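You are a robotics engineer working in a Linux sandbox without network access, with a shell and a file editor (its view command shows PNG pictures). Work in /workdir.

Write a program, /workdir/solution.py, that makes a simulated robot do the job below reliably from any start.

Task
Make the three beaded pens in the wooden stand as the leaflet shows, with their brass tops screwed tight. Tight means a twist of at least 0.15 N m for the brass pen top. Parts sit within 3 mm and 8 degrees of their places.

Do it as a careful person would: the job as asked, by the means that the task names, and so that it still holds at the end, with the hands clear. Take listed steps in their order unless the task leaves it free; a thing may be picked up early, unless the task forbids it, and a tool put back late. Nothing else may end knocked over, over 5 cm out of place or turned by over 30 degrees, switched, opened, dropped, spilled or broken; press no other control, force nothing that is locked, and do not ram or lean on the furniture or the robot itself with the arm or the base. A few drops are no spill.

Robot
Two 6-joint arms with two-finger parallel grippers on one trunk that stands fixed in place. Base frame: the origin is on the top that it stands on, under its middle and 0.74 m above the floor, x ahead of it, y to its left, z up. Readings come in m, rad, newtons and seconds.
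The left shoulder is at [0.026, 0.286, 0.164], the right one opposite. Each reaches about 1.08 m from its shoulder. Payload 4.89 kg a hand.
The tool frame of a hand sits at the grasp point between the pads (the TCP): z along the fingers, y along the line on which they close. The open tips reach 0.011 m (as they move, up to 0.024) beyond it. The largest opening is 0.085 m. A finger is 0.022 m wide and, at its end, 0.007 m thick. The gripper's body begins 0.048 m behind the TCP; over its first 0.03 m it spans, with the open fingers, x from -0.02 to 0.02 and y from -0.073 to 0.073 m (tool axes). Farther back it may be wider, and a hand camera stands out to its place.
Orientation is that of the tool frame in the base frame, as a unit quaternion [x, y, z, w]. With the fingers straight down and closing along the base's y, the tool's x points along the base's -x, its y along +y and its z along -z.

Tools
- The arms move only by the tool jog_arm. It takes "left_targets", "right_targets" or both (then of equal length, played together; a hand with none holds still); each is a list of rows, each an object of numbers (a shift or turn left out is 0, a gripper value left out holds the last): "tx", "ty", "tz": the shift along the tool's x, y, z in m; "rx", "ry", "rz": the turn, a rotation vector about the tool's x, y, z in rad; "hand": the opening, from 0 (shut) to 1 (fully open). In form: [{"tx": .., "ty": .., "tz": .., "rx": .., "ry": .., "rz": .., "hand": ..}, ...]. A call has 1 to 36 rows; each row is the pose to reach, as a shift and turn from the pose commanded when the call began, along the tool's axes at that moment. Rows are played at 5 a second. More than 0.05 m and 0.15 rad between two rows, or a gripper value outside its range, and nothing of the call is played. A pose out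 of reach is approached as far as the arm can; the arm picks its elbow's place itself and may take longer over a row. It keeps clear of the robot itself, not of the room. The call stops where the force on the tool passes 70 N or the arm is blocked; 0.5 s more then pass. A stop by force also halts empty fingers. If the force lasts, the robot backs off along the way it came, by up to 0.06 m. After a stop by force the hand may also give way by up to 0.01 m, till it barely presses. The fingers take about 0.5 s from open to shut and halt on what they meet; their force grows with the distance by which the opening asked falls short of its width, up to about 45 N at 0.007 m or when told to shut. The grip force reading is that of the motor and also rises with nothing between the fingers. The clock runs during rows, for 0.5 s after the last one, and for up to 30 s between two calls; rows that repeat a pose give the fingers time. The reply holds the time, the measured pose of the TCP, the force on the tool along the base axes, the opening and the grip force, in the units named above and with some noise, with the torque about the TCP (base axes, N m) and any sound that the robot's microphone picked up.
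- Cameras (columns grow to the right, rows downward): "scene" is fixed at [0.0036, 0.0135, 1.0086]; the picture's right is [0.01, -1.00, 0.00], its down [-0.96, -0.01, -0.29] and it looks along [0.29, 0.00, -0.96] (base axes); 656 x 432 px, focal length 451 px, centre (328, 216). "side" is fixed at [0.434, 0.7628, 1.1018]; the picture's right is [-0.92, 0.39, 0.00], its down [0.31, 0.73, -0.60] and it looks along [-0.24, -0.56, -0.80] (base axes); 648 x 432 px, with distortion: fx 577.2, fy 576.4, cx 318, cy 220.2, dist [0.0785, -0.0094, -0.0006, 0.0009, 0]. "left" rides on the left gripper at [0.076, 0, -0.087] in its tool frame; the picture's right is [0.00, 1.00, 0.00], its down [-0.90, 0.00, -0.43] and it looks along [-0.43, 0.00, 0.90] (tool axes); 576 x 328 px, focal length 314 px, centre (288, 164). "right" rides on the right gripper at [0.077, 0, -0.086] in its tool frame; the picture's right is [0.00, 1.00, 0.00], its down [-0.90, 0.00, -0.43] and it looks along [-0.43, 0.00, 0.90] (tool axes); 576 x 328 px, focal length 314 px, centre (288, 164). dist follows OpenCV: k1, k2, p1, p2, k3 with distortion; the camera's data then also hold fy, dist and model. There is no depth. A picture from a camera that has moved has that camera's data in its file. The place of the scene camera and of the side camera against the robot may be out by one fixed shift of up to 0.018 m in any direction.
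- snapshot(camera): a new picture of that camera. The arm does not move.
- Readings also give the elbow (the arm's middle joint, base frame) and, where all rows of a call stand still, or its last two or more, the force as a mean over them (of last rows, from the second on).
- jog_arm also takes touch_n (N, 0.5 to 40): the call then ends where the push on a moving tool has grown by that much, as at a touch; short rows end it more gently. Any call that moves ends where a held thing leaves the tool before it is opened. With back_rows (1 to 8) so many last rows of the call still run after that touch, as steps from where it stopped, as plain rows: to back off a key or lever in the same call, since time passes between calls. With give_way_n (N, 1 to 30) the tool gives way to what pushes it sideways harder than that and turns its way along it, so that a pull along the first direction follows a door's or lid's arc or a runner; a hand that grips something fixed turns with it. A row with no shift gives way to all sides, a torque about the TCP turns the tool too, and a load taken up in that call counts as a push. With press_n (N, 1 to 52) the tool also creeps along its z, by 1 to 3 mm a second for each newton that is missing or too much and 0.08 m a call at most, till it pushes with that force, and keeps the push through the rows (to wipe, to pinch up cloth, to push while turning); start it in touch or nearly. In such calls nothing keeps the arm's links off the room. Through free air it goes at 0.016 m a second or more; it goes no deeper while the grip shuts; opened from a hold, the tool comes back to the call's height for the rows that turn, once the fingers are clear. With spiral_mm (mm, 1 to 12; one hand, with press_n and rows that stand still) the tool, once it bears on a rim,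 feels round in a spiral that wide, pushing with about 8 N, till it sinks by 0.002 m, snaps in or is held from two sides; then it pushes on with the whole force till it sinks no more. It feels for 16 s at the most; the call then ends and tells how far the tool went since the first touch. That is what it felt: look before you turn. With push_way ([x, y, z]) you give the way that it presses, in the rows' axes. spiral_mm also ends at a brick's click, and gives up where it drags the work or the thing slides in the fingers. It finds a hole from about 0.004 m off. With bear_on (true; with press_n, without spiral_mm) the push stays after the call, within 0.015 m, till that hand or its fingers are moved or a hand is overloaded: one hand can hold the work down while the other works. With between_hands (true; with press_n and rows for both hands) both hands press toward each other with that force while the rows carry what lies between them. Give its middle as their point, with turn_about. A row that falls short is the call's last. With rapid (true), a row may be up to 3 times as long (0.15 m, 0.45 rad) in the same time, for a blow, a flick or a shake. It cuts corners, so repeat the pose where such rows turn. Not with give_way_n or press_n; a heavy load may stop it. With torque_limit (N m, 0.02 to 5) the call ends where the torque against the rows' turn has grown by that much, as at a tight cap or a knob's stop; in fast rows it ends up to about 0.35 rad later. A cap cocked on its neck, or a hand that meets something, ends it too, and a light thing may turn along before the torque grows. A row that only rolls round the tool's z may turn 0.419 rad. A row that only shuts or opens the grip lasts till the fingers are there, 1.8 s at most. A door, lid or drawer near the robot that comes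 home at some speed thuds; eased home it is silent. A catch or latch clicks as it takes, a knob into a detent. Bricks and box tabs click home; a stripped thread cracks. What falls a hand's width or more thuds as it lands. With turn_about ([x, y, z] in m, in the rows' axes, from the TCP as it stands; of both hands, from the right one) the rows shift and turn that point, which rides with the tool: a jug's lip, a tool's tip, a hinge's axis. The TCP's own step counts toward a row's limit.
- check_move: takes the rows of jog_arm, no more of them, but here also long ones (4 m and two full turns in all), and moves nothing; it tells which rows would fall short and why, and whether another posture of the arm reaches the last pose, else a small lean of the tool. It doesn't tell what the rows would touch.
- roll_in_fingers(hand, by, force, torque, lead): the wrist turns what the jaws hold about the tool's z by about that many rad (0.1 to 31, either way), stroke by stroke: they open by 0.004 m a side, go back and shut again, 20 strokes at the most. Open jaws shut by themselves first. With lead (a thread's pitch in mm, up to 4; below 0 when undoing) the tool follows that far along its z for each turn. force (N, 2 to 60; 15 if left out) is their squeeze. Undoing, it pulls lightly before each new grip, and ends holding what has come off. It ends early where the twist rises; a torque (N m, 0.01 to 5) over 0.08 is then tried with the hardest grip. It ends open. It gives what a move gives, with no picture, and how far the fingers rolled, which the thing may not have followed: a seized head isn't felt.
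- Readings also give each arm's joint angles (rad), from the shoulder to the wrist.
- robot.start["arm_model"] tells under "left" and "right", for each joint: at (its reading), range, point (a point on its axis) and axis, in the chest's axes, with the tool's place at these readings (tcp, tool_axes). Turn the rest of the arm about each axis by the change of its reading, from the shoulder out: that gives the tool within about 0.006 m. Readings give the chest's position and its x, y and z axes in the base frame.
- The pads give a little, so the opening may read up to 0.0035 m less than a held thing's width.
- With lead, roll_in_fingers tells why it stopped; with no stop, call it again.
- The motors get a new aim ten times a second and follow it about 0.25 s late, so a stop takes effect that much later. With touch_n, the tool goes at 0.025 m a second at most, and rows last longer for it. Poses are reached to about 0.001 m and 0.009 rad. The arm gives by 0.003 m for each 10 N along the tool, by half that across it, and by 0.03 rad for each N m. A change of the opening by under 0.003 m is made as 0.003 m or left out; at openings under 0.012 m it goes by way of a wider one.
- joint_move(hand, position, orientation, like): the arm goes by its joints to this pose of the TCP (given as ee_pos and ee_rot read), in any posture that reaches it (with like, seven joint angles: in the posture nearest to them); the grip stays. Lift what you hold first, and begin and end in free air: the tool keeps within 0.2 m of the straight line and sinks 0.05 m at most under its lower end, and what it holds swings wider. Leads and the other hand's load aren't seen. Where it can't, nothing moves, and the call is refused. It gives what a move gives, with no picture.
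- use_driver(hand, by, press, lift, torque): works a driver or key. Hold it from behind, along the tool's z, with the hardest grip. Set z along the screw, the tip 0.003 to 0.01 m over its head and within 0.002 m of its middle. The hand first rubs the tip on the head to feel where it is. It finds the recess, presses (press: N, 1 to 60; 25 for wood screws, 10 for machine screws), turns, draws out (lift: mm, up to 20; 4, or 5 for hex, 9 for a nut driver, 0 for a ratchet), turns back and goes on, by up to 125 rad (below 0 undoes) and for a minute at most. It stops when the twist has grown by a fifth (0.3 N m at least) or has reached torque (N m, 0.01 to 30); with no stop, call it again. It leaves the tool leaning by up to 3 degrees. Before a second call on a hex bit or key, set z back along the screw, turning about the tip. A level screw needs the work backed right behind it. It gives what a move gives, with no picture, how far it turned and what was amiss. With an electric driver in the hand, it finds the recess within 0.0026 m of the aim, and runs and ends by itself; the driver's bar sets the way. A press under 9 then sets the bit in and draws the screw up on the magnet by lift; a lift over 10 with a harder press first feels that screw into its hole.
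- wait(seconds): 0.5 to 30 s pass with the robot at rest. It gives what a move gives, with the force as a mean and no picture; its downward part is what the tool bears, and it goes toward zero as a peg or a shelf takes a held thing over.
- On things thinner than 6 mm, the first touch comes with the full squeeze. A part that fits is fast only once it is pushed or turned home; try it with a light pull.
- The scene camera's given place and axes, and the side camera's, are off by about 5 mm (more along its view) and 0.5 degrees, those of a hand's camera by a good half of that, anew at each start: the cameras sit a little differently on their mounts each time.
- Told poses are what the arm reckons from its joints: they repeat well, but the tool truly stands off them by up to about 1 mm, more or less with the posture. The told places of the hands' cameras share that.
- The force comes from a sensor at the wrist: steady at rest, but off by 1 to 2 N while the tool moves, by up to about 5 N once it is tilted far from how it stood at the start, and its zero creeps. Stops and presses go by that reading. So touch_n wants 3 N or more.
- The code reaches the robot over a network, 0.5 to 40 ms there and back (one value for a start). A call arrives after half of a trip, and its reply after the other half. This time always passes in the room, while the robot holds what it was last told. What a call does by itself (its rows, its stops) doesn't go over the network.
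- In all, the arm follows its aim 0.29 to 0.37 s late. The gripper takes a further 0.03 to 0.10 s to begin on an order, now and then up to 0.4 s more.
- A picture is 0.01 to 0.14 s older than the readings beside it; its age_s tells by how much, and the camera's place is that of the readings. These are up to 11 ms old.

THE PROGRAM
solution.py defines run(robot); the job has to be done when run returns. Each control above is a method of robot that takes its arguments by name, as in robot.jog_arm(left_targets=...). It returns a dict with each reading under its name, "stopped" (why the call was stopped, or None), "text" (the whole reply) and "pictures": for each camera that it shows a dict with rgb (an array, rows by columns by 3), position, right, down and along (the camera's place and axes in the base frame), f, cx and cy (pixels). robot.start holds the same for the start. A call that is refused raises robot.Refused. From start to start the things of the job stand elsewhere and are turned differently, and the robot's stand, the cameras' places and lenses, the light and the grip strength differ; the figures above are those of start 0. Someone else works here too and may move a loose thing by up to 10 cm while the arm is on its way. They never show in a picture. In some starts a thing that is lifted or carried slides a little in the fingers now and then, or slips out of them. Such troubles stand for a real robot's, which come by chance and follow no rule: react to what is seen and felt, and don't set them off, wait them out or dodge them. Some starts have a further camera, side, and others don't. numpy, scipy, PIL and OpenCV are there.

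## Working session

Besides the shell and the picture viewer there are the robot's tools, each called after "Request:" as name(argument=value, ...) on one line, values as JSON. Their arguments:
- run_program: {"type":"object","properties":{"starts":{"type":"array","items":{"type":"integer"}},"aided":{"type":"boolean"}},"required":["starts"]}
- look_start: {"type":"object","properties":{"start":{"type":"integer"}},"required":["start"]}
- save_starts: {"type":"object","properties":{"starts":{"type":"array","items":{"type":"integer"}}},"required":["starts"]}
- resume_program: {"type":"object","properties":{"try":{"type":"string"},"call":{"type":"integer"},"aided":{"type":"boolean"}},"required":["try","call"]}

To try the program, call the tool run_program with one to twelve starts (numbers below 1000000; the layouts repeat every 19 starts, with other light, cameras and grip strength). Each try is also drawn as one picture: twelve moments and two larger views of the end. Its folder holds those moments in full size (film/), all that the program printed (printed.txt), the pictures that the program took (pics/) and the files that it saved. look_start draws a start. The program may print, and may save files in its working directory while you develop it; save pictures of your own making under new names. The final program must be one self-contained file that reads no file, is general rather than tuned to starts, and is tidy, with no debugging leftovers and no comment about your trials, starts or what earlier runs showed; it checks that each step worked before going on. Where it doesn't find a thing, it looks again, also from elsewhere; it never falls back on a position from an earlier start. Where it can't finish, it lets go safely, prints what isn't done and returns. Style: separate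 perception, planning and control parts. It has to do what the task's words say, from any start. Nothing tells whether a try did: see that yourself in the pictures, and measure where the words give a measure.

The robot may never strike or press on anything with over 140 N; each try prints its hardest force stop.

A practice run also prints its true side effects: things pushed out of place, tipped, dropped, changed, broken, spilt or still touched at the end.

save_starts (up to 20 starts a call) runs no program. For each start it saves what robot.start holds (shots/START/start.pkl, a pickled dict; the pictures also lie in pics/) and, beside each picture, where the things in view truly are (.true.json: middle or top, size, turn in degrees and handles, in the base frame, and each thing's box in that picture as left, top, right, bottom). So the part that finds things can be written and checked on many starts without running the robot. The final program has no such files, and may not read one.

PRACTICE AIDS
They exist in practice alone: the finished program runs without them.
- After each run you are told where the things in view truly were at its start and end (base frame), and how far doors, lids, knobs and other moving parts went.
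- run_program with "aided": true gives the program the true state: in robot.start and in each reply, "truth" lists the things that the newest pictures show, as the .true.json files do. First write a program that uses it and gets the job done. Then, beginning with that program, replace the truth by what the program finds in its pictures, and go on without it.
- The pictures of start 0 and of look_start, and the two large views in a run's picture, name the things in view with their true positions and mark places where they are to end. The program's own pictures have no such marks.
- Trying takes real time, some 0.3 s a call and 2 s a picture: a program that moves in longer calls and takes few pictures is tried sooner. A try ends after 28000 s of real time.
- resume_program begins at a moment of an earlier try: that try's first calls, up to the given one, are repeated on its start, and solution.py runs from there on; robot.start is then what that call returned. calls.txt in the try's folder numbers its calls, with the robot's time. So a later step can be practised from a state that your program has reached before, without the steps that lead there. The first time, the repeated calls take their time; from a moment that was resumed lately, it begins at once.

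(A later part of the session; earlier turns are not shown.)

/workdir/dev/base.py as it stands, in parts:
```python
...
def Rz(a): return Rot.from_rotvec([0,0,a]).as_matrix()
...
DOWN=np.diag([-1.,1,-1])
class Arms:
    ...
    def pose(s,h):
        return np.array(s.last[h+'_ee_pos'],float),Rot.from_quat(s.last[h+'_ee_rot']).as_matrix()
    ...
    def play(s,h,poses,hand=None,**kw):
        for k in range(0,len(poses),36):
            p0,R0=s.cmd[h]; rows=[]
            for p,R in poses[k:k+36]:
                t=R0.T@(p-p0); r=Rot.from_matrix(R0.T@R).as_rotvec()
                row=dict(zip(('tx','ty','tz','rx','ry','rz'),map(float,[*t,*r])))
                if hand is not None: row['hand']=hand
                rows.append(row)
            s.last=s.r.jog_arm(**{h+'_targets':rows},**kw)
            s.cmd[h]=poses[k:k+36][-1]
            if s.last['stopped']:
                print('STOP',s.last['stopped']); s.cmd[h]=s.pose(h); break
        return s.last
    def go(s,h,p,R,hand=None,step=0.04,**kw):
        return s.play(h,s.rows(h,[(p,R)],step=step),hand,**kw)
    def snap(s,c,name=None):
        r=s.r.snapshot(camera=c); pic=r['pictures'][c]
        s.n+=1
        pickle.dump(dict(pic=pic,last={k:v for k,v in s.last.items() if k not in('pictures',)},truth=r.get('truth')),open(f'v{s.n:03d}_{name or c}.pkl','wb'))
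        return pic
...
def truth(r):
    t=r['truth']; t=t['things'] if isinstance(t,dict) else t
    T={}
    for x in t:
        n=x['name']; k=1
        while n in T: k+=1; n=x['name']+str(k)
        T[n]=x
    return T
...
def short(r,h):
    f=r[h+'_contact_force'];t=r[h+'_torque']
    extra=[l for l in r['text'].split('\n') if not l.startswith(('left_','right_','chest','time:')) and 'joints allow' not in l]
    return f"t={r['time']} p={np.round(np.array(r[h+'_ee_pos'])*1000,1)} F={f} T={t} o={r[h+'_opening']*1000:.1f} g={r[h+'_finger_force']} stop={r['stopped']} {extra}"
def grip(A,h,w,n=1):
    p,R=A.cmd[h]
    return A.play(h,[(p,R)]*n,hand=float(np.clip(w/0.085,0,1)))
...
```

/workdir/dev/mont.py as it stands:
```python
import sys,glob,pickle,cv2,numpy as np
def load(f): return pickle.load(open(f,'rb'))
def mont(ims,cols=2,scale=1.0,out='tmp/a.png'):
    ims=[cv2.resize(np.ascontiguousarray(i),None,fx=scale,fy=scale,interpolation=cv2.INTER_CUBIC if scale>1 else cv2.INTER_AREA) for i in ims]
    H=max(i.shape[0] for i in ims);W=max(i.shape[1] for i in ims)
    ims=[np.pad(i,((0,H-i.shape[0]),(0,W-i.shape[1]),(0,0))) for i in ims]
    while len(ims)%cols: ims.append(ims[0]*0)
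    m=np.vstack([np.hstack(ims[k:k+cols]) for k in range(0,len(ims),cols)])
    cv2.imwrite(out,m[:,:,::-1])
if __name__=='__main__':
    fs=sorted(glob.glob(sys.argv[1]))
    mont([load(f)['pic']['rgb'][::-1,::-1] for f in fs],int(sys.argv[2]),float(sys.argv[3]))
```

Request:
run_program(starts=[0], aided=true)

```text
start 0: the program ran to its end; ended at 30 s after 33 calls; force stops 0; side effects: none; picture: runs/004_start0/film.png
truly, at the start (base frame, m): wooden pen stand middle [0.209, -0.041, 0.02], turned -100.0 degrees; red round bead middle [0.244, 0.248, 0.016], turned 38.0 degrees; white disc bead middle [0.305, 0.17, 0.018], turned -90.0 degrees; green faceted bead middle [0.255, 0.332, 0.007], turned 65.0 degrees; gold beadable pen middle [0.29, -0.35, 0.075], turned -90.0 degrees; teal faceted bead middle [0.394, 0.318, 0.007], turned -153.0 degrees; blue round bead middle [0.306, 0.017, 0.008], turned -170.0 degrees; orange disc bead middle [0.305, 0.23, 0.018], turned -90.0 degrees; pink beadable pen middle [0.29, -0.23, 0.075], turned -90.0 degrees; yellow disc bead middle [0.195, 0.23, 0.018], turned -90.0 degrees; purple faceted bead middle [0.142, 0.253, 0.007], turned 156.0 degrees; pink round bead middle [0.247, 0.192, 0.016], turned -170.0 degrees; blue beadable pen middle [0.29, -0.29, 0.075], turned -90.0 degrees; brass pen top middle [0.375, -0.28, 0.008], turned 44.0 degrees; brass pen top middle [0.241, -0.243, 0.016], turned -9.0 degrees; brass pen top middle [0.238, -0.333, 0.016], turned 167.0 degrees
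truly, at the end (base frame, m): wooden pen stand middle [0.209, -0.041, 0.02], turned -100.0 degrees; red round bead middle [0.244, 0.248, 0.016], turned 38.0 degrees; white disc bead middle [0.305, 0.17, 0.018], turned -90.0 degrees; green faceted bead middle [0.255, 0.332, 0.007], turned 65.0 degrees; gold beadable pen middle [0.29, -0.35, 0.075], turned -90.0 degrees; teal faceted bead middle [0.394, 0.318, 0.007], turned -153.0 degrees; blue round bead middle [0.306, 0.017, 0.008], turned -170.0 degrees; orange disc bead middle [0.305, 0.23, 0.018], turned -90.0 degrees; pink beadable pen middle [0.209, -0.04, 0.075], turned -90.0 degrees; yellow disc bead middle [0.195, 0.23, 0.018], turned -90.0 degrees; purple faceted bead middle [0.142, 0.253, 0.007], turned 156.0 degrees; pink round bead middle [0.247, 0.192, 0.016], turned -170.0 degrees; blue beadable pen middle [0.29, -0.29, 0.075], turned -90.0 degrees; brass pen top middle [0.375, -0.28, 0.008], turned 44.0 degrees; brass pen top middle [0.241, -0.243, 0.016], turned -9.0 degrees; brass pen top middle [0.238, -0.333, 0.016], turned 167.0 degrees
 0, 'foot_top_z': [0.0, 0.017]}, {'name': 'brass pen top', 'centre': [0.241, -0.243, 0.016], 'size': [0.016, 0.016, 0.016], 'yaw': -9.0, 'tilt': 0, 'foot_top_z': [0.008, 0.025]}, {'name': 'brass pen top', 'centre': [0.238, -0.333, 0.016], 'size': [0.016, 0.016, 0.016], 'yaw': 167.0, 'tilt': 0, 'foot_top_z': [0.008, 0.025]}]}
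t=10.4 p=[ 290.4 -229.7  101.2] F=[0.1, 0.6, 0.6] T=[-0.07, 0.0, 0.01] o=29.9 g=0.2 stop=None []
t=11.5 p=[ 290.4 -229.7  101.3] F=[0.0, 0.5, 0.5] T=[-0.09, 0.03, 0.01] o=9.9 g=44.5 stop=None []
t=12.8 p=[ 290.3 -229.7  109.7] F=[0.7, -0.5, -0.5] T=[0.09, 0.09, -0.01] o=9.9 g=44.8 stop=None []
t=13.9 p=[ 290.1 -229.7  159.9] F=[-0.2, -0.1, 0.0] T=[0.02, -0.03, -0.01] o=9.9 g=44.8 stop=None []
t=18.6 p=[208.7 -40.7 144.8] F=[0.5, -0.2, 0.3] T=[0.03, 0.06, 0.02] o=9.9 g=44.2 stop=None []
t=19.5 p=[209.1 -40.3 140. ] F=[0.0, -0.2, 0.0] T=[0.04, 0.0, 0.01] o=9.9 g=44.8 stop=None []
t=20.4 p=[209.  -40.6 134.7] F=[-0.2, 0.1, 0.1] T=[-0.01, -0.03, 0.01] o=9.9 g=44.5 stop=None []
t=21.3 p=[209.  -40.5 129.9] F=[-0.4, -0.4, -0.1] T=[0.05, -0.05, 0.03] o=9.9 g=44.0 stop=None []
t=22.2 p=[209.1 -40.5 124.7] F=[0.1, 0.0, 0.3] T=[0.01, 0.01, 0.02] o=9.9 g=44.9 stop=None []
t=23.1 p=[209.6 -40.6 120.3] F=[0.8, -0.5, 0.3] T=[0.0, 0.04, 0.02] o=9.9 g=44.9 stop=None []
t=24.0 p=[209.5 -40.4 114.8] F=[0.6, 0.0, 0.1] T=[-0.04, 0.06, 0.01] o=9.9 g=44.6 stop=None []
t=24.9 p=[209.2 -40.6 109.7] F=[0.3, -0.1, 0.4] T=[0.02, 0.03, 0.02] o=9.9 g=44.6 stop=None []
t=25.8 p=[209.7 -40.7 105. ] F=[0.6, 0.1, 0.4] T=[-0.02, 0.07, 0.02] o=9.9 g=44.8 stop=None []
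t=26.6 p=[209.6 -40.4 101.3] F=[-0.4, -0.8, 3.6] T=[-0.05, 0.03, 0.02] o=9.9 g=44.8 stop=None []
STOP stopped in row 1 (right hand): the force on the tool changed by as much as was asked; the commanded pose now lies on the row's line, as far along as the tool got
t=27.7 p=[209.7 -40.4 101.3] F=[0.0, -0.2, 0.9] T=[-0.02, 0.04, 0.02] o=9.9 g=44.8 stop=stopped in row 1 (right hand): the force on the tool changed by as much as was asked; the commanded pose now lies on the row's line, as far along as the tool got ["stopped in row 1 (right hand): the force on the tool changed by as much as was asked; the commanded pose now lies on the row's line, as far along as the tool got"]
t=28.8 p=[209.7 -40.4 101.2] F=[0.0, 0.1, 0.4] T=[0.0, 0.01, 0.01] o=30.3 g=0.0 stop=None []
{'name': 'pink beadable pen', 'centre': [0.209, -0.04, 0.075], 'size': [0.01, 0.01, 0.135], 'yaw': -90.0, 'tilt': 0, 'foot_top_z': [0.008, 0.143]}
```

```bash
cd /workdir; head -c 2500 runs/004_start0/printed.txt | cut -c1-1100 | sed "s/'truth.*//" ; cat runs/004_start0/calls.txt | tail -5; python3 - <<'EOF'
import sys; sys.path.insert(0,'dev')
from mont import *
fs=sorted(glob.glob('runs/004_start0/v*.pkl'))
mont([load(f)['pic']['rgb'][::-1,::-1][:200,138:438] for f in fs],3,1.8)
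EOF
```

```text
{'stopped': None, 'text': "left hand would fall short: row 3, 4, 5 (row 3: the arm would meet the robot's body; short by 0.028 m and 0.0 rad; another posture of the arm reaches the last pose)", 'left hand would fall short': "row 3, 4, 5 (row 3: the arm would meet the robot's body; short by 0.028 m and 0.0 rad; another posture of the arm reaches the last pose)", 
29 27.7 s snapshot
30 28.8 s jog_arm
31 29.9 s jog_arm
32 29.9 s snapshot
33 29.9 s snapshot
```

View /workdir/tmp/a.png

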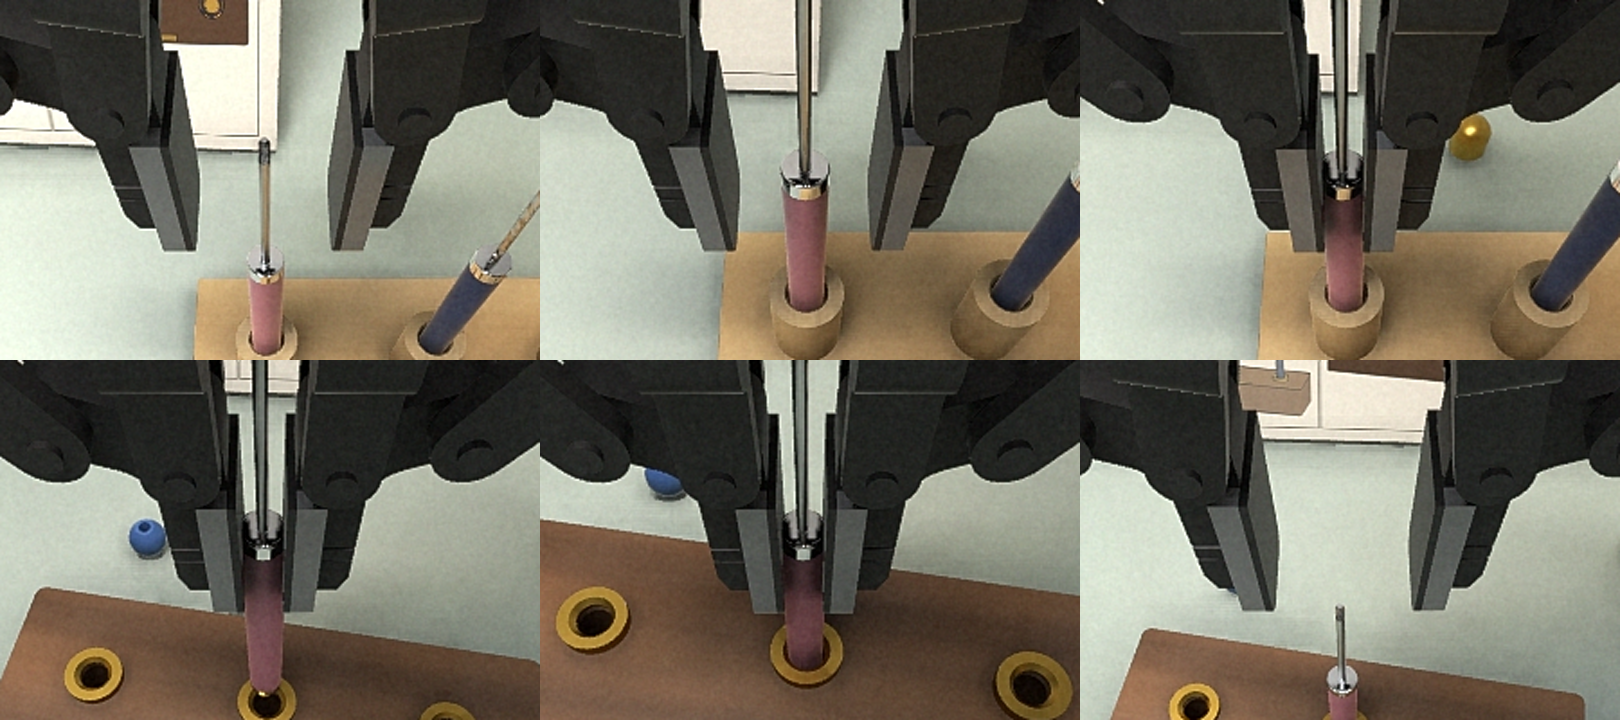

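```bash
cd /workdir; cat >> dev/base.py <<'EOF'
_L=open('log.txt','w')
def log(*a):
    print(*a,file=_L); _L.flush()
EOF
sed -i "s/print('STOP',s.last\['stopped'\]); //" dev/base.py
sed -i "s/ stop={r\['stopped'\]} / /" dev/base.py
cat > dev/e4.py <<'EOF'
def run(robot):
    A=Arms(robot)
    T=truth(robot.start)
    s=np.array([0.2093,-0.0405])
    h='right'
    A.go(h,[s[0],s[1],0.25],DOWN); A.go(h,[0.35,-0.45,0.3],DOWN)
    h='left'
    for n,zs in(('teal faceted bead',0.099),('blue round bead',0.114),('orange disc bead',0.127)):
        t=T[n]; c=t['centre']
        R=DOWN
        if 'fac' in n: R=Rz(np.radians((t['yaw']+30)%60-30))@DOWN
        A.go(h,[c[0],c[1],0.22],R,hand=0.45)
        A.go(h,[c[0],c[1],0.05],R); A.snap(h)
        dz=0.0175
        A.go(h,[c[0],c[1],c[2]+dz],R,touch_n=5); log(n,short(A.last,h))
        log(short(grip(A,h,0),h))
        A.go(h,[c[0],c[1],0.05],R); A.snap(h)
        A.go(h,[c[0],c[1],0.22],R)
        A.go(h,[s[0],s[1],0.22],DOWN)
        A.go(h,[s[0],s[1],0.143+dz+0.025],DOWN); A.snap(h)
        A.go(h,[s[0],s[1],0.143+dz+0.011],DOWN); log(short(A.last,h))
        for z in np.arange(0.143+dz+0.007,zs+dz-0.008,-0.004):
            A.go(h,[s[0],s[1],z],DOWN,touch_n=5); log(short(A.last,h))
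            if A.last['stopped']: break
        A.snap(h)
        grip(A,h,0.04)
        A.go(h,[s[0],s[1],0.22],DOWN)
    A.go(h,[0.35,0.5,0.3],DOWN)
    h='right'
    c=T['brass pen top']['centre']
    A.go(h,[c[0],c[1],0.22],DOWN,hand=0.4)
    A.go(h,[c[0],c[1],0.05],DOWN); A.snap(h)
    dz=0.0175
    A.go(h,[c[0],c[1],c[2]+dz],DOWN,touch_n=5); log(short(A.last,h))
    log(short(grip(A,h,0),h))
    A.go(h,[c[0],c[1],0.05],DOWN); A.snap(h)
    A.go(h,[c[0],c[1],0.22],DOWN)
    A.go(h,[s[0],s[1],0.22],DOWN)
    A.go(h,[s[0],s[1],0.143+dz+0.012],DOWN); A.snap(h)
    A.go(h,[s[0],s[1],0.143+dz-0.012],DOWN,touch_n=4); log(short(A.last,h)); A.snap(h)
    for k,v in truth(robot.snapshot(camera='scene')).items():
        if abs(v['centre'][0]-s[0])<0.01: log(k,v['centre'],v['yaw'],v['tilt'],v['foot_top_z'])
EOF
cat dev/base.py dev/e4.py > solution.py
```

```text
(no output)
```

Request:
resume_program(try="004_start0", call=33, aided=true)

```text
start 0: the program ran to its end; ended at 124 s after 93 calls; force stops 0; side effects: pn pen1 is still touched; picture: runs/005_start0/film.png
truly, at the start (base frame, m): wooden pen stand middle [0.209, -0.041, 0.02], turned -100.0 degrees; red round bead middle [0.244, 0.248, 0.016], turned 38.0 degrees; white disc bead middle [0.305, 0.17, 0.018], turned -90.0 degrees; green faceted bead middle [0.255, 0.332, 0.007], turned 65.0 degrees; gold beadable pen middle [0.29, -0.35, 0.075], turned -90.0 degrees; teal faceted bead middle [0.394, 0.318, 0.007], turned -153.0 degrees; blue round bead middle [0.306, 0.017, 0.008], turned -170.0 degrees; orange disc bead middle [0.305, 0.23, 0.018], turned -90.0 degrees; pink beadable pen middle [0.29, -0.23, 0.075], turned -90.0 degrees; yellow disc bead middle [0.195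, 0.23, 0.018], turned -90.0 degrees; purple faceted bead middle [0.142, 0.253, 0.007], turned 156.0 degrees; pink round bead middle [0.247, 0.192, 0.016], turned -170.0 degrees; blue beadable pen middle [0.29, -0.29, 0.075], turned -90.0 degrees; brass pen top middle [0.375, -0.28, 0.008], turned 44.0 degrees; brass pen top middle [0.241, -0.243, 0.016], turned -9.0 degrees; brass pen top middle [0.238, -0.333, 0.016], turned 167.0 degrees
truly, at the end (base frame, m): wooden pen stand middle [0.209, -0.041, 0.02], turned -100.0 degrees; red round bead middle [0.244, 0.248, 0.016], turned 38.0 degrees; white disc bead middle [0.305, 0.17, 0.018], turned -90.0 degrees; green faceted bead middle [0.255, 0.332, 0.007], turned 65.0 degrees; gold beadable pen middle [0.288, -0.35, 0.075], turned -90.0 degrees; teal faceted bead middle [0.209, -0.041, 0.103], turned 180.0 degrees; blue round bead middle [0.209, -0.04, 0.118], turned -171.0 degrees; orange disc bead middle [0.209, -0.04, 0.131], turned -90.0 degrees; pink beadable pen middle [0.209, -0.041, 0.075], turned -90.0 degrees; yellow disc bead middle [0.195, 0.23, 0.018], turned -90.0 degrees; purple faceted bead middle [0.142, 0.253, 0.007], turned 156.0 degrees; pink round bead middle [0.247, 0.192, 0.016], turned -170.0 degrees; blue beadable pen middle [0.284, -0.29, 0.075], turned -91.0 degrees; brass pen top middle [0.375, -0.279, 0.008], turned 44.0 degrees; brass pen top middle [0.239, -0.243, 0.016], turned -9.0 degrees; brass pen top middle [0.236, -0.333, 0.016], turned 168.0 degrees
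```

```bash
cd /workdir; sed -i 's/stopped in row.*got/STOP/' runs/005_start0/log.txt; cut -c1-130 runs/005_start0/log.txt | awk '{ if ($0 ~ /bead|STOP|top|pen/ || NR>40) print }'; python3 - <<'EOF'
import sys; sys.path.insert(0,'dev')
from mont import *
fs=sorted(glob.glob('runs/005_start0/v*.pkl'))
mont([load(f)['pic']['rgb'][::-1,::-1][20:180,188:388] for f in fs],4,1.8)
EOF
```

```text
teal faceted bead t=39.4 p=[394.  318.1  24.3] F=[-0.4, 0.4, 0.0] T=[-0.06, -0.05, 0.01] o=38.1 g=0.0 []
t=60.4 p=[209.5 -41.1 120.1] F=[-0.3, 0.5, 1.5] T=[-0.08, -0.04, 0.01] o=20.1 g=45.0 ["STOP"]
blue round bead t=67.5 p=[305.4  18.1  25.6] F=[-0.3, -0.1, 0.4] T=[0.01, -0.03, 0.01] o=40.1 g=0.1 []
t=83.3 p=[209.2 -40.1 135.5] F=[-0.2, -0.1, 1.5] T=[0.01, -0.02, 0.02] o=17.7 g=45.2 ["STOP"]
orange disc bead t=91.0 p=[305.8 229.8  35.2] F=[0.1, 0.1, 0.4] T=[-0.02, 0.03, 0.02] o=37.1 g=0.1 []
t=105.1 p=[209.9 -40.8 148.1] F=[-0.1, 0.2, 2.2] T=[-0.03, 0.0, 0.0] o=24.1 g=44.5 ["STOP"]
t=116.0 p=[ 377.  -278.8   37.2] F=[0.4, 0.0, 0.0] T=[0.0, 0.05, -0.01] o=34.3 g=0.0 ["STOP"]
t=117.1 p=[ 377.1 -278.8   40. ] F=[1.4, 0.9, 8.5] T=[0.03, -0.04, -0.01] o=0.0 g=35.0 []
t=124.3 p=[209.  -40.5 166.2] F=[0.0, -0.3, 1.5] T=[0.04, 0.0, 0.01] o=0.0 g=35.4 ["STOP"]
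wooden pen stand [0.209, -0.041, 0.02] -100.0 0 [0.0, 0.04]
teal faceted bead [0.209, -0.041, 0.103] 180.0 0 [0.096, 0.11]
blue round bead [0.209, -0.04, 0.118] -171.0 0 [0.11, 0.126]
orange disc bead [0.209, -0.04, 0.131] -90.0 0 [0.126, 0.136]
pink beadable pen [0.209, -0.041, 0.075] -90.0 0 [0.008, 0.143]
```

View /workdir/tmp/a.png

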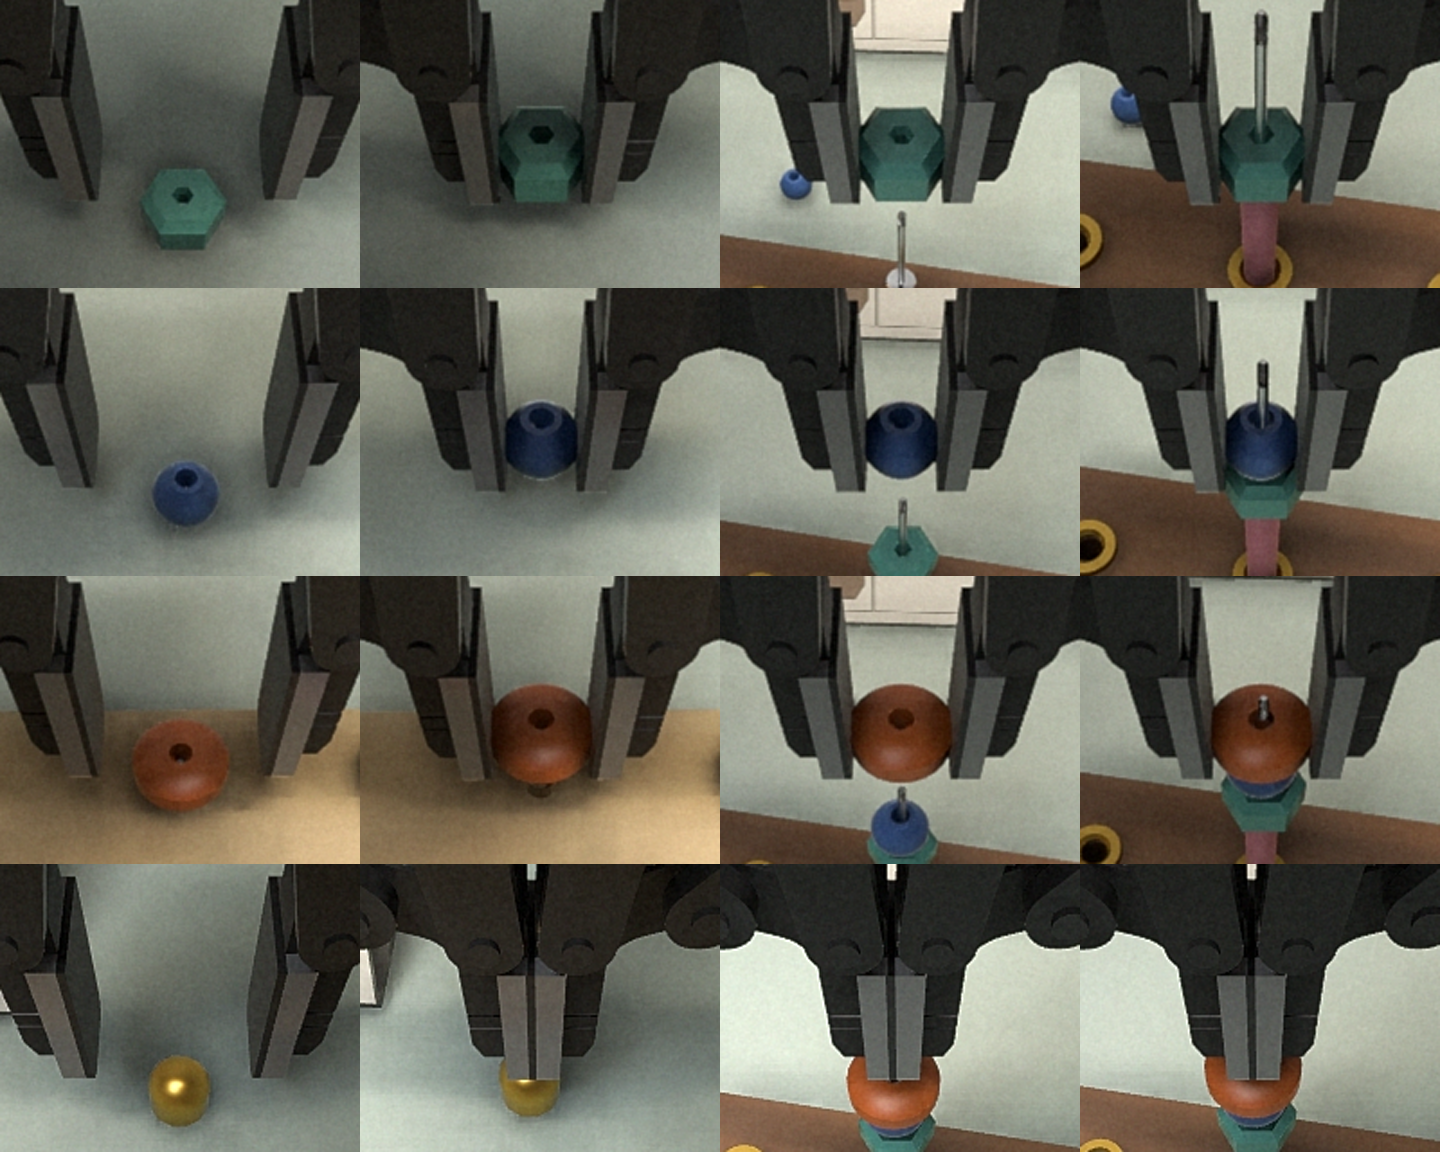

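```bash
cd /workdir; tail -22 runs/005_start0/calls.txt | tr '\n' ';'; cat > dev/e5.py <<'EOF'
def tr(robot,s):
    for k,v in truth(robot.snapshot(camera='scene')).items():
        if abs(v['centre'][0]-s[0])<0.01 and abs(v['centre'][1]-s[1])<0.02: log('    ',k,v['centre'],v['yaw'],v['tilt'],v['foot_top_z'])
def run(robot):
    A=Arms(robot)
    T=truth(robot.snapshot(camera='scene'))
    s=np.array([0.2093,-0.0405])
    h='right'
    c=T['brass pen top']['centre']
    R=Rz(np.pi/2)@DOWN
    A.go(h,[c[0],c[1],0.22],R,hand=0.4)
    A.go(h,[c[0],c[1],0.05],R); A.snap(h)
    dz=0.0175
    A.go(h,[c[0],c[1],c[2]+dz],R,touch_n=5); log(short(A.last,h))
    log(short(grip(A,h,0),h))
    A.go(h,[c[0],c[1],0.05],R); A.snap(h)
    A.go(h,[c[0],c[1],0.22],R)
    A.go(h,[s[0],s[1],0.22],DOWN)
    A.go(h,[s[0],s[1],0.143+dz+0.012],DOWN); A.snap(h)
    A.go(h,[s[0],s[1],0.143+dz-0.012],DOWN,touch_n=4); log(short(A.last,h)); A.snap(h)
    tr(robot,s)
    for i in range(3):
        A.last=robot.roll_in_fingers(hand=h,by=6.28,force=30,torque=0.2,lead=0.5); log(short(A.last,h))
        tr(robot,s); A.snap(h)
EOF
cat dev/base.py dev/e5.py > solution.py
```

```text
105 102.3 s jog_arm;106 103.2 s jog_arm;107 104.1 s jog_arm;108 105.1 s jog_arm;109 105.1 s snapshot;110 106.2 s jog_arm;111 107.3 s jog_arm;112 111.0 s jog_arm;113 112.7 s jog_arm;114 114.4 s jog_arm;115 114.4 s snapshot;116 116.0 s jog_arm;117 117.1 s jog_arm;118 118.0 s jog_arm;119 118.0 s snapshot;120 119.7 s jog_arm;121 122.0 s jog_arm;122 123.0 s jog_arm;123 123.1 s snapshot;124 124.3 s jog_arm;125 124.3 s snapshot;126 124.3 s snapshot;
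```

Request:
resume_program(try="005_start0", call=112, aided=true)

```text
start 0: the program ran to its end; ended at 214 s after 24 calls; force stops 0; side effects: none; picture: runs/006_start0/film.png
truly, at the start (base frame, m): wooden pen stand middle [0.209, -0.041, 0.02], turned -100.0 degrees; red round bead middle [0.244, 0.248, 0.016], turned 38.0 degrees; white disc bead middle [0.305, 0.17, 0.018], turned -90.0 degrees; green faceted bead middle [0.255, 0.332, 0.007], turned 65.0 degrees; gold beadable pen middle [0.29, -0.35, 0.075], turned -90.0 degrees; teal faceted bead middle [0.394, 0.318, 0.007], turned -153.0 degrees; blue round bead middle [0.306, 0.017, 0.008], turned -170.0 degrees; orange disc bead middle [0.305, 0.23, 0.018], turned -90.0 degrees; pink beadable pen middle [0.29, -0.23, 0.075], turned -90.0 degrees; yellow disc bead middle [0.195, 0.23, 0.018], turned -90.0 degrees; purple faceted bead middle [0.142, 0.253, 0.007], turned 156.0 degrees; pink round bead middle [0.247, 0.192, 0.016], turned -170.0 degrees; blue beadable pen middle [0.29, -0.29, 0.075], turned -90.0 degrees; brass pen top middle [0.375, -0.28, 0.008], turned 44.0 degrees; brass pen top middle [0.241, -0.243, 0.016], turned -9.0 degrees; brass pen top middle [0.238, -0.333, 0.016], turned 167.0 degrees
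truly, at the end (base frame, m): wooden pen stand middle [0.209, -0.041, 0.02], turned -100.0 degrees; red round bead middle [0.244, 0.248, 0.016], turned 38.0 degrees; white disc bead middle [0.305, 0.17, 0.018], turned -90.0 degrees; green faceted bead middle [0.255, 0.332, 0.007], turned 65.0 degrees; gold beadable pen middle [0.29, -0.35, 0.075], turned -90.0 degrees; teal faceted bead middle [0.211, -0.042, 0.103], turned -178.0 degrees; blue round bead middle [0.212, -0.042, 0.118], turned -166.0 degrees; orange disc bead middle [0.212, -0.043, 0.131], turned -91.0 degrees; pink beadable pen middle [0.21, -0.042, 0.075], turned -91.0 degrees; yellow disc bead middle [0.195, 0.23, 0.018], turned -90.0 degrees; purple faceted bead middle [0.142, 0.253, 0.007], turned 156.0 degrees; pink round bead middle [0.247, 0.192, 0.016], turned -170.0 degrees; blue beadable pen middle [0.29, -0.29, 0.075], turned -90.0 degrees; brass pen top middle [0.213, -0.042, 0.149], turned -45.0 degrees; brass pen top middle [0.241, -0.243, 0.016], turned -9.0 degrees; brass pen top middle [0.238, -0.333, 0.016], turned 167.0 degrees
```

```bash
cd /workdir; sed -i 's/stopped in row.*got/STOP/' runs/006_start0/log.txt; cut -c1-400 runs/006_start0/log.txt; tail -18 runs/006_start0/calls.txt | tr '\n' ';'; python3 - <<'EOF'
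import sys; sys.path.insert(0,'dev')
from mont import *
fs=sorted(glob.glob('runs/006_start0/v*.pkl'))
mont([load(f)['pic']['rgb'][::-1,::-1][20:180,188:388] for f in fs],4,1.8)
EOF
```

```text
t=117.7 p=[ 374.4 -280.    25.7] F=[-0.1, 0.1, 0.4] T=[-0.01, 0.01, 0.01] o=34.3 g=0.1 []
t=118.8 p=[ 374.4 -280.    25.6] F=[-0.1, 0.1, 0.9] T=[-0.01, -0.01, 0.01] o=16.0 g=44.5 []
t=127.0 p=[209.  -40.6 166.3] F=[0.4, -0.1, 1.8] T=[0.01, 0.02, 0.01] o=16.0 g=44.7 ["STOP"]
     wooden pen stand [0.209, -0.041, 0.02] -100.0 0 [0.0, 0.04]
     teal faceted bead [0.208, -0.041, 0.103] -179.0 0 [0.096, 0.11]
     blue round bead [0.208, -0.04, 0.118] -167.0 0 [0.11, 0.126]
     orange disc bead [0.208, -0.041, 0.131] -92.0 0 [0.126, 0.136]
     pink beadable pen [0.209, -0.041, 0.075] -93.0 0 [0.008, 0.143]
     brass pen top [0.209, -0.041, 0.149] -46.0 0 [0.141, 0.157]
t=155.7 p=[208.6 -40.5 165.8] F=[0.0, 0.3, 0.6] T=[-0.03, 0.01, -0.01] o=24.8 g=0.0 ['fingers rolled: 6.283', 'strokes: 4']
     wooden pen stand [0.209, -0.041, 0.02] -100.0 0 [0.0, 0.04]
     teal faceted bead [0.209, -0.041, 0.103] -179.0 0 [0.096, 0.11]
     blue round bead [0.209, -0.041, 0.118] -167.0 0 [0.11, 0.126]
     orange disc bead [0.209, -0.041, 0.131] -92.0 0 [0.126, 0.136]
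     pink beadable pen [0.209, -0.041, 0.075] -92.0 0 [0.008, 0.143]
     brass pen top [0.209, -0.041, 0.149] -46.0 0 [0.141, 0.157]
t=184.8 p=[209.1 -39.9 165.1] F=[-0.5, 0.4, 0.4] T=[-0.05, -0.07, 0.01] o=24.8 g=0.1 ['fingers rolled: 6.283', 'strokes: 4']
     wooden pen stand [0.209, -0.041, 0.02] -100.0 0 [0.0, 0.04]
     teal faceted bead [0.211, -0.04, 0.103] -178.0 2 [0.096, 0.111]
     blue round bead [0.212, -0.039, 0.118] -166.0 2 [0.11, 0.126]
     orange disc bead [0.212, -0.039, 0.131] -91.0 2 [0.126, 0.137]
     pink beadable pen [0.211, -0.04, 0.075] -91.0 2 [0.008, 0.143]
     brass pen top [0.213, -0.039, 0.149] -45.0 2 [0.141, 0.158]
t=214.3 p=[207.8 -41.4 164.8] F=[0.1, 0.4, 0.8] T=[-0.05, 0.02, 0.01] o=24.8 g=0.0 ['fingers rolled: 6.283', 'strokes: 4']
     wooden pen stand [0.209, -0.041, 0.02] -100.0 0 [0.0, 0.04]
     teal faceted bead [0.211, -0.042, 0.103] -178.0 2 [0.096, 0.11]
     blue round bead [0.212, -0.042, 0.118] -166.0 2 [0.11, 0.126]
     orange disc bead [0.212, -0.043, 0.131] -91.0 2 [0.126, 0.136]
     pink beadable pen [0.21, -0.042, 0.075] -91.0 2 [0.008, 0.143]
     brass pen top [0.213, -0.042, 0.149] -45.0 2 [0.141, 0.158]
119 119.7 s jog_arm;120 119.7 s snapshot;121 121.4 s jog_arm;122 124.7 s jog_arm;123 125.8 s jog_arm;124 125.8 s snapshot;125 127.0 s jog_arm;126 127.0 s snapshot;127 127.1 s snapshot;128 155.7 s roll_in_fingers;129 155.7 s snapshot;130 155.7 s snapshot;131 184.8 s roll_in_fingers;132 184.9 s snapshot;133 184.9 s snapshot;134 214.3 s roll_in_fingers;135 214.3 s snapshot;136 214.3 s snapshot;
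```

View /workdir/tmp/a.png

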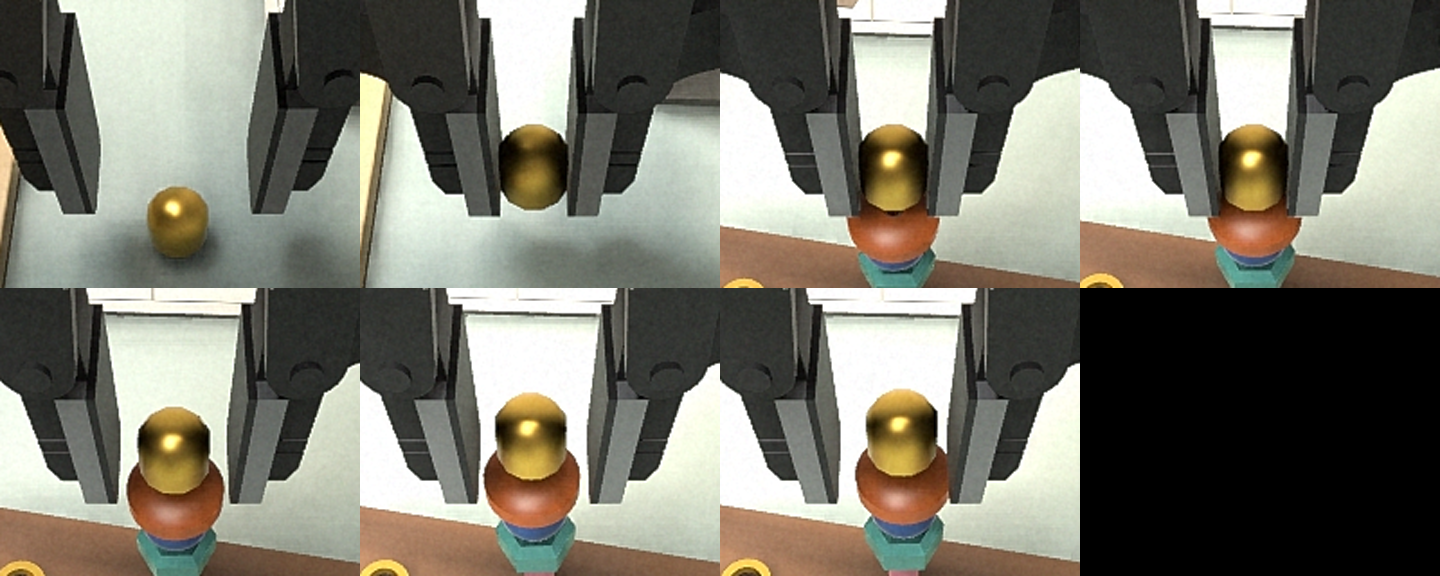

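```bash
cd /workdir; cat >> dev/base.py <<'EOF'
def tr(robot,s):
    o='   '
    for k,v in truth(robot.snapshot(camera='scene')).items():
        if abs(v['centre'][0]-s[0])<0.01 and abs(v['centre'][1]-s[1])<0.02: o+=f" {k.split()[-1]}{[round(x*1000) for x in v['centre']]} y{v['yaw']:.0f} t{v['tilt']} {round(v['foot_top_z'][0]*1000)};"
    log(o)
EOF
cat > dev/e6.py <<'EOF'
def run(robot):
    A=Arms(robot)
    s=np.array([0.2093,-0.0405])
    h='right'
    tr(robot,s)
    for a,pn in ((1,3),(1,6),(-1,6),(-1,6),(-1,6),(1,12),(1,12),(1,20)):
        A.last=robot.jog_arm(right_targets=[dict(rz=a*0.125*(i+1)) for i in range(8)],press_n=pn); log(a,pn,short(A.last,h)); tr(robot,s)
EOF
cat dev/base.py dev/e6.py > solution.py
```

```text
(no output)
```

Request:
resume_program(try="006_start0", call=127, aided=true)

```text
start 0: the program ran to its end; ended at 146 s after 17 calls; force stops 0; side effects: pn top0 is still touched; picture: runs/007_start0/film.png
truly, at the start (base frame, m): wooden pen stand middle [0.209, -0.041, 0.02], turned -100.0 degrees; red round bead middle [0.244, 0.248, 0.016], turned 38.0 degrees; white disc bead middle [0.305, 0.17, 0.018], turned -90.0 degrees; green faceted bead middle [0.255, 0.332, 0.007], turned 65.0 degrees; gold beadable pen middle [0.29, -0.35, 0.075], turned -90.0 degrees; teal faceted bead middle [0.394, 0.318, 0.007], turned -153.0 degrees; blue round bead middle [0.306, 0.017, 0.008], turned -170.0 degrees; orange disc bead middle [0.305, 0.23, 0.018], turned -90.0 degrees; pink beadable pen middle [0.29, -0.23, 0.075], turned -90.0 degrees; yellow disc bead middle [0.195, 0.23, 0.018], turned -90.0 degrees; purple faceted bead middle [0.142, 0.253, 0.007], turned 156.0 degrees; pink round bead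 middle [0.247, 0.192, 0.016], turned -170.0 degrees; blue beadable pen middle [0.29, -0.29, 0.075], turned -90.0 degrees; brass pen top middle [0.375, -0.28, 0.008], turned 44.0 degrees; brass pen top middle [0.241, -0.243, 0.016], turned -9.0 degrees; brass pen top middle [0.238, -0.333, 0.016], turned 167.0 degrees
truly, at the end (base frame, m): wooden pen stand middle [0.209, -0.041, 0.02], turned -100.0 degrees; red round bead middle [0.244, 0.248, 0.016], turned 38.0 degrees; white disc bead middle [0.305, 0.17, 0.018], turned -90.0 degrees; green faceted bead middle [0.255, 0.332, 0.007], turned 65.0 degrees; gold beadable pen middle [0.29, -0.35, 0.075], turned -90.0 degrees; teal faceted bead middle [0.209, -0.04, 0.103], turned 144.0 degrees; blue round bead middle [0.209, -0.04, 0.118], turned 156.0 degrees; orange disc bead middle [0.209, -0.04, 0.131], turned -129.0 degrees; pink beadable pen middle [0.209, -0.04, 0.075], turned -129.0 degrees; yellow disc bead middle [0.195, 0.23, 0.018], turned -90.0 degrees; purple faceted bead middle [0.142, 0.253, 0.007], turned 156.0 degrees; pink round bead middle [0.247, 0.192, 0.016], turned -170.0 degrees; blue beadable pen middle [0.29, -0.29, 0.075], turned -90.0 degrees; brass pen top middle [0.21, -0.04, 0.149], turned -161.0 degrees; brass pen top middle [0.241, -0.243, 0.016], turned -9.0 degrees; brass pen top middle [0.238, -0.333, 0.016], turned 167.0 degrees
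```

```bash
cd /workdir; cut -c1-300 runs/007_start0/log.txt
```

```text
    stand[209, -41, 20] y-100 t0 0; bead[208, -41, 103] y-179 t0 96; bead[208, -40, 118] y-167 t0 110; bead[208, -41, 131] y-92 t0 126; pen[209, -41, 75] y-93 t0 8; top[209, -41, 149] y-46 t0 141;
1 3 t=129.4 p=[209.2 -40.4 166.2] F=[-0.2, -0.4, 3.6] T=[0.02, -0.02, 0.01] o=16.0 g=44.8 []
    stand[209, -41, 20] y-100 t0 0; bead[209, -40, 103] y151 t0 96; bead[209, -40, 118] y163 t0 110; bead[208, -40, 131] y-122 t0 126; pen[209, -41, 75] y-122 t0 8; top[209, -40, 149] y-104 t0 141;
1 6 t=131.7 p=[209.4 -40.3 166.1] F=[-0.3, -0.1, 6.3] T=[-0.07, 0.04, 0.0] o=16.0 g=44.8 []
    stand[209, -41, 20] y-100 t0 0; bead[209, -40, 103] y144 t0 96; bead[209, -40, 118] y156 t0 110; bead[209, -40, 131] y-129 t0 126; pen[209, -41, 75] y-130 t0 8; top[209, -40, 149] y-161 t0 141;
-1 6 t=134.0 p=[209.3 -40.6 166.2] F=[-0.4, -0.3, 6.2] T=[-0.01, 0.01, 0.0] o=16.0 g=44.3 []
    stand[209, -41, 20] y-100 t0 0; bead[209, -40, 103] y152 t0 96; bead[209, -40, 118] y164 t0 110; bead[209, -40, 131] y-121 t0 126; pen[209, -41, 75] y-121 t0 8; top[209, -41, 149] y-104 t0 141;
-1 6 t=136.3 p=[209.2 -40.3 166.2] F=[0.0, 0.3, 5.3] T=[0.03, 0.01, -0.01] o=16.0 g=44.2 []
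    stand[209, -41, 20] y-100 t0 0; bead[208, -40, 103] y158 t0 96; bead[208, -40, 118] y171 t0 110; bead[208, -41, 131] y-114 t0 126; pen[209, -41, 75] y-115 t0 8; top[209, -40, 149] y-46 t0 141;
-1 6 t=138.7 p=[209.2 -40.2 166.2] F=[-0.2, 0.3, 6.4] T=[-0.08, 0.02, 0.0] o=16.0 g=45.2 []
    stand[209, -41, 20] y-100 t0 0; bead[209, -40, 103] y163 t0 96; bead[209, -40, 118] y175 t0 110; bead[209, -41, 131] y-109 t0 126; pen[209, -41, 75] y-110 t0 8; top[209, -40, 149] y11 t0 141;
1 12 t=141.0 p=[209.6 -40.7 166.2] F=[0.7, -1.1, 13.3] T=[0.09, 0.06, 0.01] o=16.0 g=44.4 []
    stand[209, -41, 20] y-100 t0 0; bead[209, -40, 103] y157 t0 96; bead[209, -40, 118] y169 t0 110; bead[209, -40, 131] y-116 t0 126; pen[209, -40, 75] y-116 t0 8; top[209, -40, 149] y-46 t0 141;
1 12 t=143.3 p=[209.5 -40.4 166.1] F=[-0.3, -0.8, 13.8] T=[-0.11, 0.1, 0.0] o=16.0 g=44.4 []
    stand[209, -41, 20] y-100 t0 0; bead[209, -40, 103] y150 t0 96; bead[209, -40, 118] y162 t0 110; bead[209, -40, 131] y-123 t0 126; pen[209, -40, 75] y-123 t0 8; top[209, -40, 149] y-103 t0 141;
1 20 t=145.8 p=[209.6 -40.4 165.9] F=[0.5, -0.1, 18.6] T=[-0.1, 0.0, 0.01] o=16.0 g=45.3 []
    stand[209, -41, 20] y-100 t0 0; bead[209, -40, 103] y144 t0 96; bead[209, -40, 118] y156 t0 110; bead[209, -40, 131] y-129 t0 126; pen[209, -40, 75] y-129 t0 8; top[210, -40, 149] y-161 t0 140;
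```

```bash
cd /workdir; cat > dev/e6.py <<'EOF'
def run(robot):
    A=Arms(robot)
    s=np.array([0.2093,-0.0405])
    h='right'
    log(robot.start['right_joint angles'])
    for k in range(12):
        A.cmd[h]=A.pose(h)
        z=A.cmd[h][0][2]
        grip(A,h,0.024)
        q=A.last['right_joint angles'][-1]
        back=2.0 if k==0 else 3.14
        A.last=robot.jog_arm(right_targets=[dict(rz=-back*(i+1)/8) for i in range(8)]); A.cmd[h]=A.pose(h)
        grip(A,h,0)
        A.last=robot.jog_arm(right_targets=[dict(rz=3.14*(i+1)/12) for i in range(12)],press_n=15,torque_limit=0.2); log(k,A.last['right_joint angles'][-1],short(A.last,h)); tr(robot,s)
EOF
cat dev/base.py dev/e6.py > solution.py; tail -1 runs/007_start0/calls.txt
```

```text
144 145.8 s snapshot
```

Request:
resume_program(try="007_start0", call=144, aided=true)

```text
start 0: the program ran to its end; ended at 249 s after 60 calls; force stops 0; side effects: pn top0 is still touched; pn bead10 is still touched; pn bead12 is still touched; picture: runs/008_start0/film.png
truly, at the start (base frame, m): wooden pen stand middle [0.209, -0.041, 0.02], turned -100.0 degrees; red round bead middle [0.244, 0.248, 0.016], turned 38.0 degrees; white disc bead middle [0.305, 0.17, 0.018], turned -90.0 degrees; green faceted bead middle [0.255, 0.332, 0.007], turned 65.0 degrees; gold beadable pen middle [0.29, -0.35, 0.075], turned -90.0 degrees; teal faceted bead middle [0.394, 0.318, 0.007], turned -153.0 degrees; blue round bead middle [0.306, 0.017, 0.008], turned -170.0 degrees; orange disc bead middle [0.305, 0.23, 0.018], turned -90.0 degrees; pink beadable pen middle [0.29, -0.23, 0.075], turned -90.0 degrees; yellow disc bead middle [0.195, 0.23, 0.018], turned -90.0 degrees; purple faceted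 bead middle [0.142, 0.253, 0.007], turned 156.0 degrees; pink round bead middle [0.247, 0.192, 0.016], turned -170.0 degrees; blue beadable pen middle [0.29, -0.29, 0.075], turned -90.0 degrees; brass pen top middle [0.375, -0.28, 0.008], turned 44.0 degrees; brass pen top middle [0.241, -0.243, 0.016], turned -9.0 degrees; brass pen top middle [0.238, -0.333, 0.016], turned 167.0 degrees
truly, at the end (base frame, m): wooden pen stand middle [0.209, -0.041, 0.02], turned -100.0 degrees; red round bead middle [0.244, 0.248, 0.016], turned 38.0 degrees; white disc bead middle [0.305, 0.17, 0.018], turned -90.0 degrees; green faceted bead middle [0.255, 0.332, 0.007], turned 65.0 degrees; gold beadable pen middle [0.29, -0.35, 0.075], turned -90.0 degrees; teal faceted bead middle [0.211, -0.041, 0.103], turned -6.0 degrees; blue round bead middle [0.211, -0.041, 0.118], turned -84.0 degrees; orange disc bead middle [0.211, -0.041, 0.131], turned 39.0 degrees; pink beadable pen middle [0.21, -0.041, 0.075], turned 166.0 degrees; yellow disc bead middle [0.195, 0.23, 0.018], turned -90.0 degrees; purple faceted bead middle [0.142, 0.253, 0.007], turned 156.0 degrees; pink round bead middle [0.247, 0.192, 0.016], turned -170.0 degrees; blue beadable pen middle [0.29, -0.29, 0.075], turned -90.0 degrees; brass pen top middle [0.211, -0.042, 0.148], turned 20.0 degrees; brass pen top middle [0.241, -0.243, 0.016], turned -9.0 degrees; brass pen top middle [0.238, -0.333, 0.016], turned 167.0 degrees
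```

```bash
cd /workdir; cut -c1-300 runs/008_start0/log.txt | sed 's/bead[^;]*;//g'
```

```text
[0.862, -0.154, 0.0, 2.192, 2.042, 1.571, 2.866]
0 3.056 t=153.6 p=[210.4 -40.8 159. ] F=[0.3, -0.9, 15.4] T=[-0.04, 0.03, 0.01] o=15.6 g=44.5 ['right hand out of reach, approached as far as the arm can: row 9 (row 9: joint 6 at its end (1 is at the shoulder); short by 0.0 m and 0.14 rad)']
    stand[209, -41, 20] y-100 t0 0;    pen[210, -40, 75] y172 t1 8; top[210, -40, 149] y73 t1 140;
1 3.06 t=161.6 p=[210.5 -40.6 152.5] F=[0.4, 0.0, 15.4] T=[-0.01, 0.04, 0.0] o=22.8 g=44.9 []
    stand[209, -41, 20] y-100 t0 0;    pen[209, -41, 75] y88 t1 8; top[210, -41, 149] y-11 t1 140;
2 3.056 t=170.5 p=[210.1 -40.6 145.6] F=[0.0, 0.4, 15.4] T=[-0.06, -0.01, 0.01] o=24.1 g=40.2 []
    stand[209, -41, 20] y-100 t0 0;    pen[209, -41, 75] y8 t0 8; top[210, -40, 149] y-91 t0 140;
3 3.06 t=179.3 p=[210.7 -41.1 139.4] F=[0.4, 0.1, 15.1] T=[-0.02, 0.02, 0.0] o=23.5 g=44.7 []
    stand[209, -41, 20] y-100 t0 0;    pen[210, -41, 75] y-108 t1 8; top[211, -41, 149] y153 t1 140;
4 3.06 t=188.2 p=[210.2 -40.5 132.9] F=[-0.2, -0.3, 15.5] T=[0.05, -0.02, 0.0] o=23.5 g=44.8 []
    stand[209, -41, 20] y-100 t0 0;    pen[209, -41, 75] y-167 t0 8; top[210, -40, 149] y94 t0 140;
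5 3.056 t=197.1 p=[210.2 -41.2 126.6] F=[0.8, -0.1, 12.6] T=[0.04, 0.07, 0.0] o=23.1 g=44.3 []
    stand[209, -41, 20] y-100 t0 0;    pen[209, -41, 75] y69 t0 8; top[209, -42, 149] y-30 t0 140;
6 3.056 t=205.6 p=[210.6 -40.5 121.1] F=[0.1, -0.5, 16.2] T=[-0.11, 0.04, 0.01] o=22.4 g=44.4 []
    stand[209, -41, 20] y-100 t0 0;    pen[210, -40, 75] y-12 t1 8; top[211, -40, 149] y-111 t1 140;
7 3.06 t=214.1 p=[209.9 -41.1 115.3] F=[-0.4, -0.3, 13.4] T=[0.02, 0.01, -0.01] o=22.1 g=44.6 []
    stand[209, -41, 20] y-100 t0 0;    pen[209, -41, 75] y-95 t0 8; top[209, -41, 149] y166 t0 140;
8 3.06 t=223.0 p=[210.1 -40.8 107.9] F=[0.2, -0.4, 14.1] T=[0.0, 0.12, 0.01] o=20.7 g=44.4 []
    stand[209, -41, 20] y-100 t0 0;    pen[210, -41, 75] y-157 t1 8; top[210, -42, 148] y20 t1 140;
9 3.056 t=231.9 p=[210.3 -41.4 108.3] F=[-0.4, -0.3, 14.0] T=[-0.06, 0.23, 0.0] o=20.4 g=44.4 []
    stand[209, -41, 20] y-100 t0 0;    pen[210, -41, 75] y-172 t1 8; top[210, -42, 148] y20 t1 140;
10 3.053 t=240.3 p=[210.9 -40.9 108.1] F=[0.3, -0.1, 14.0] T=[-0.11, 0.06, 0.0] o=21.1 g=44.2 []
    stand[209, -41, 20] y-100 t0 0;    pen[210, -41, 75] y175 t1 8; top[211, -42, 148] y20 t1 140;
11 3.054 t=249.3 p=[210.7 -40.8 108.2] F=[0.1, 0.2, 16.1] T=[0.03, 0.06, -0.01] o=21.8 g=43.6 []
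    stand[209, -41, 20] y-100 t0 0;    pen[210, -41, 75] y166 t1 8; top[211, -42, 148] y20 t1 140;
```

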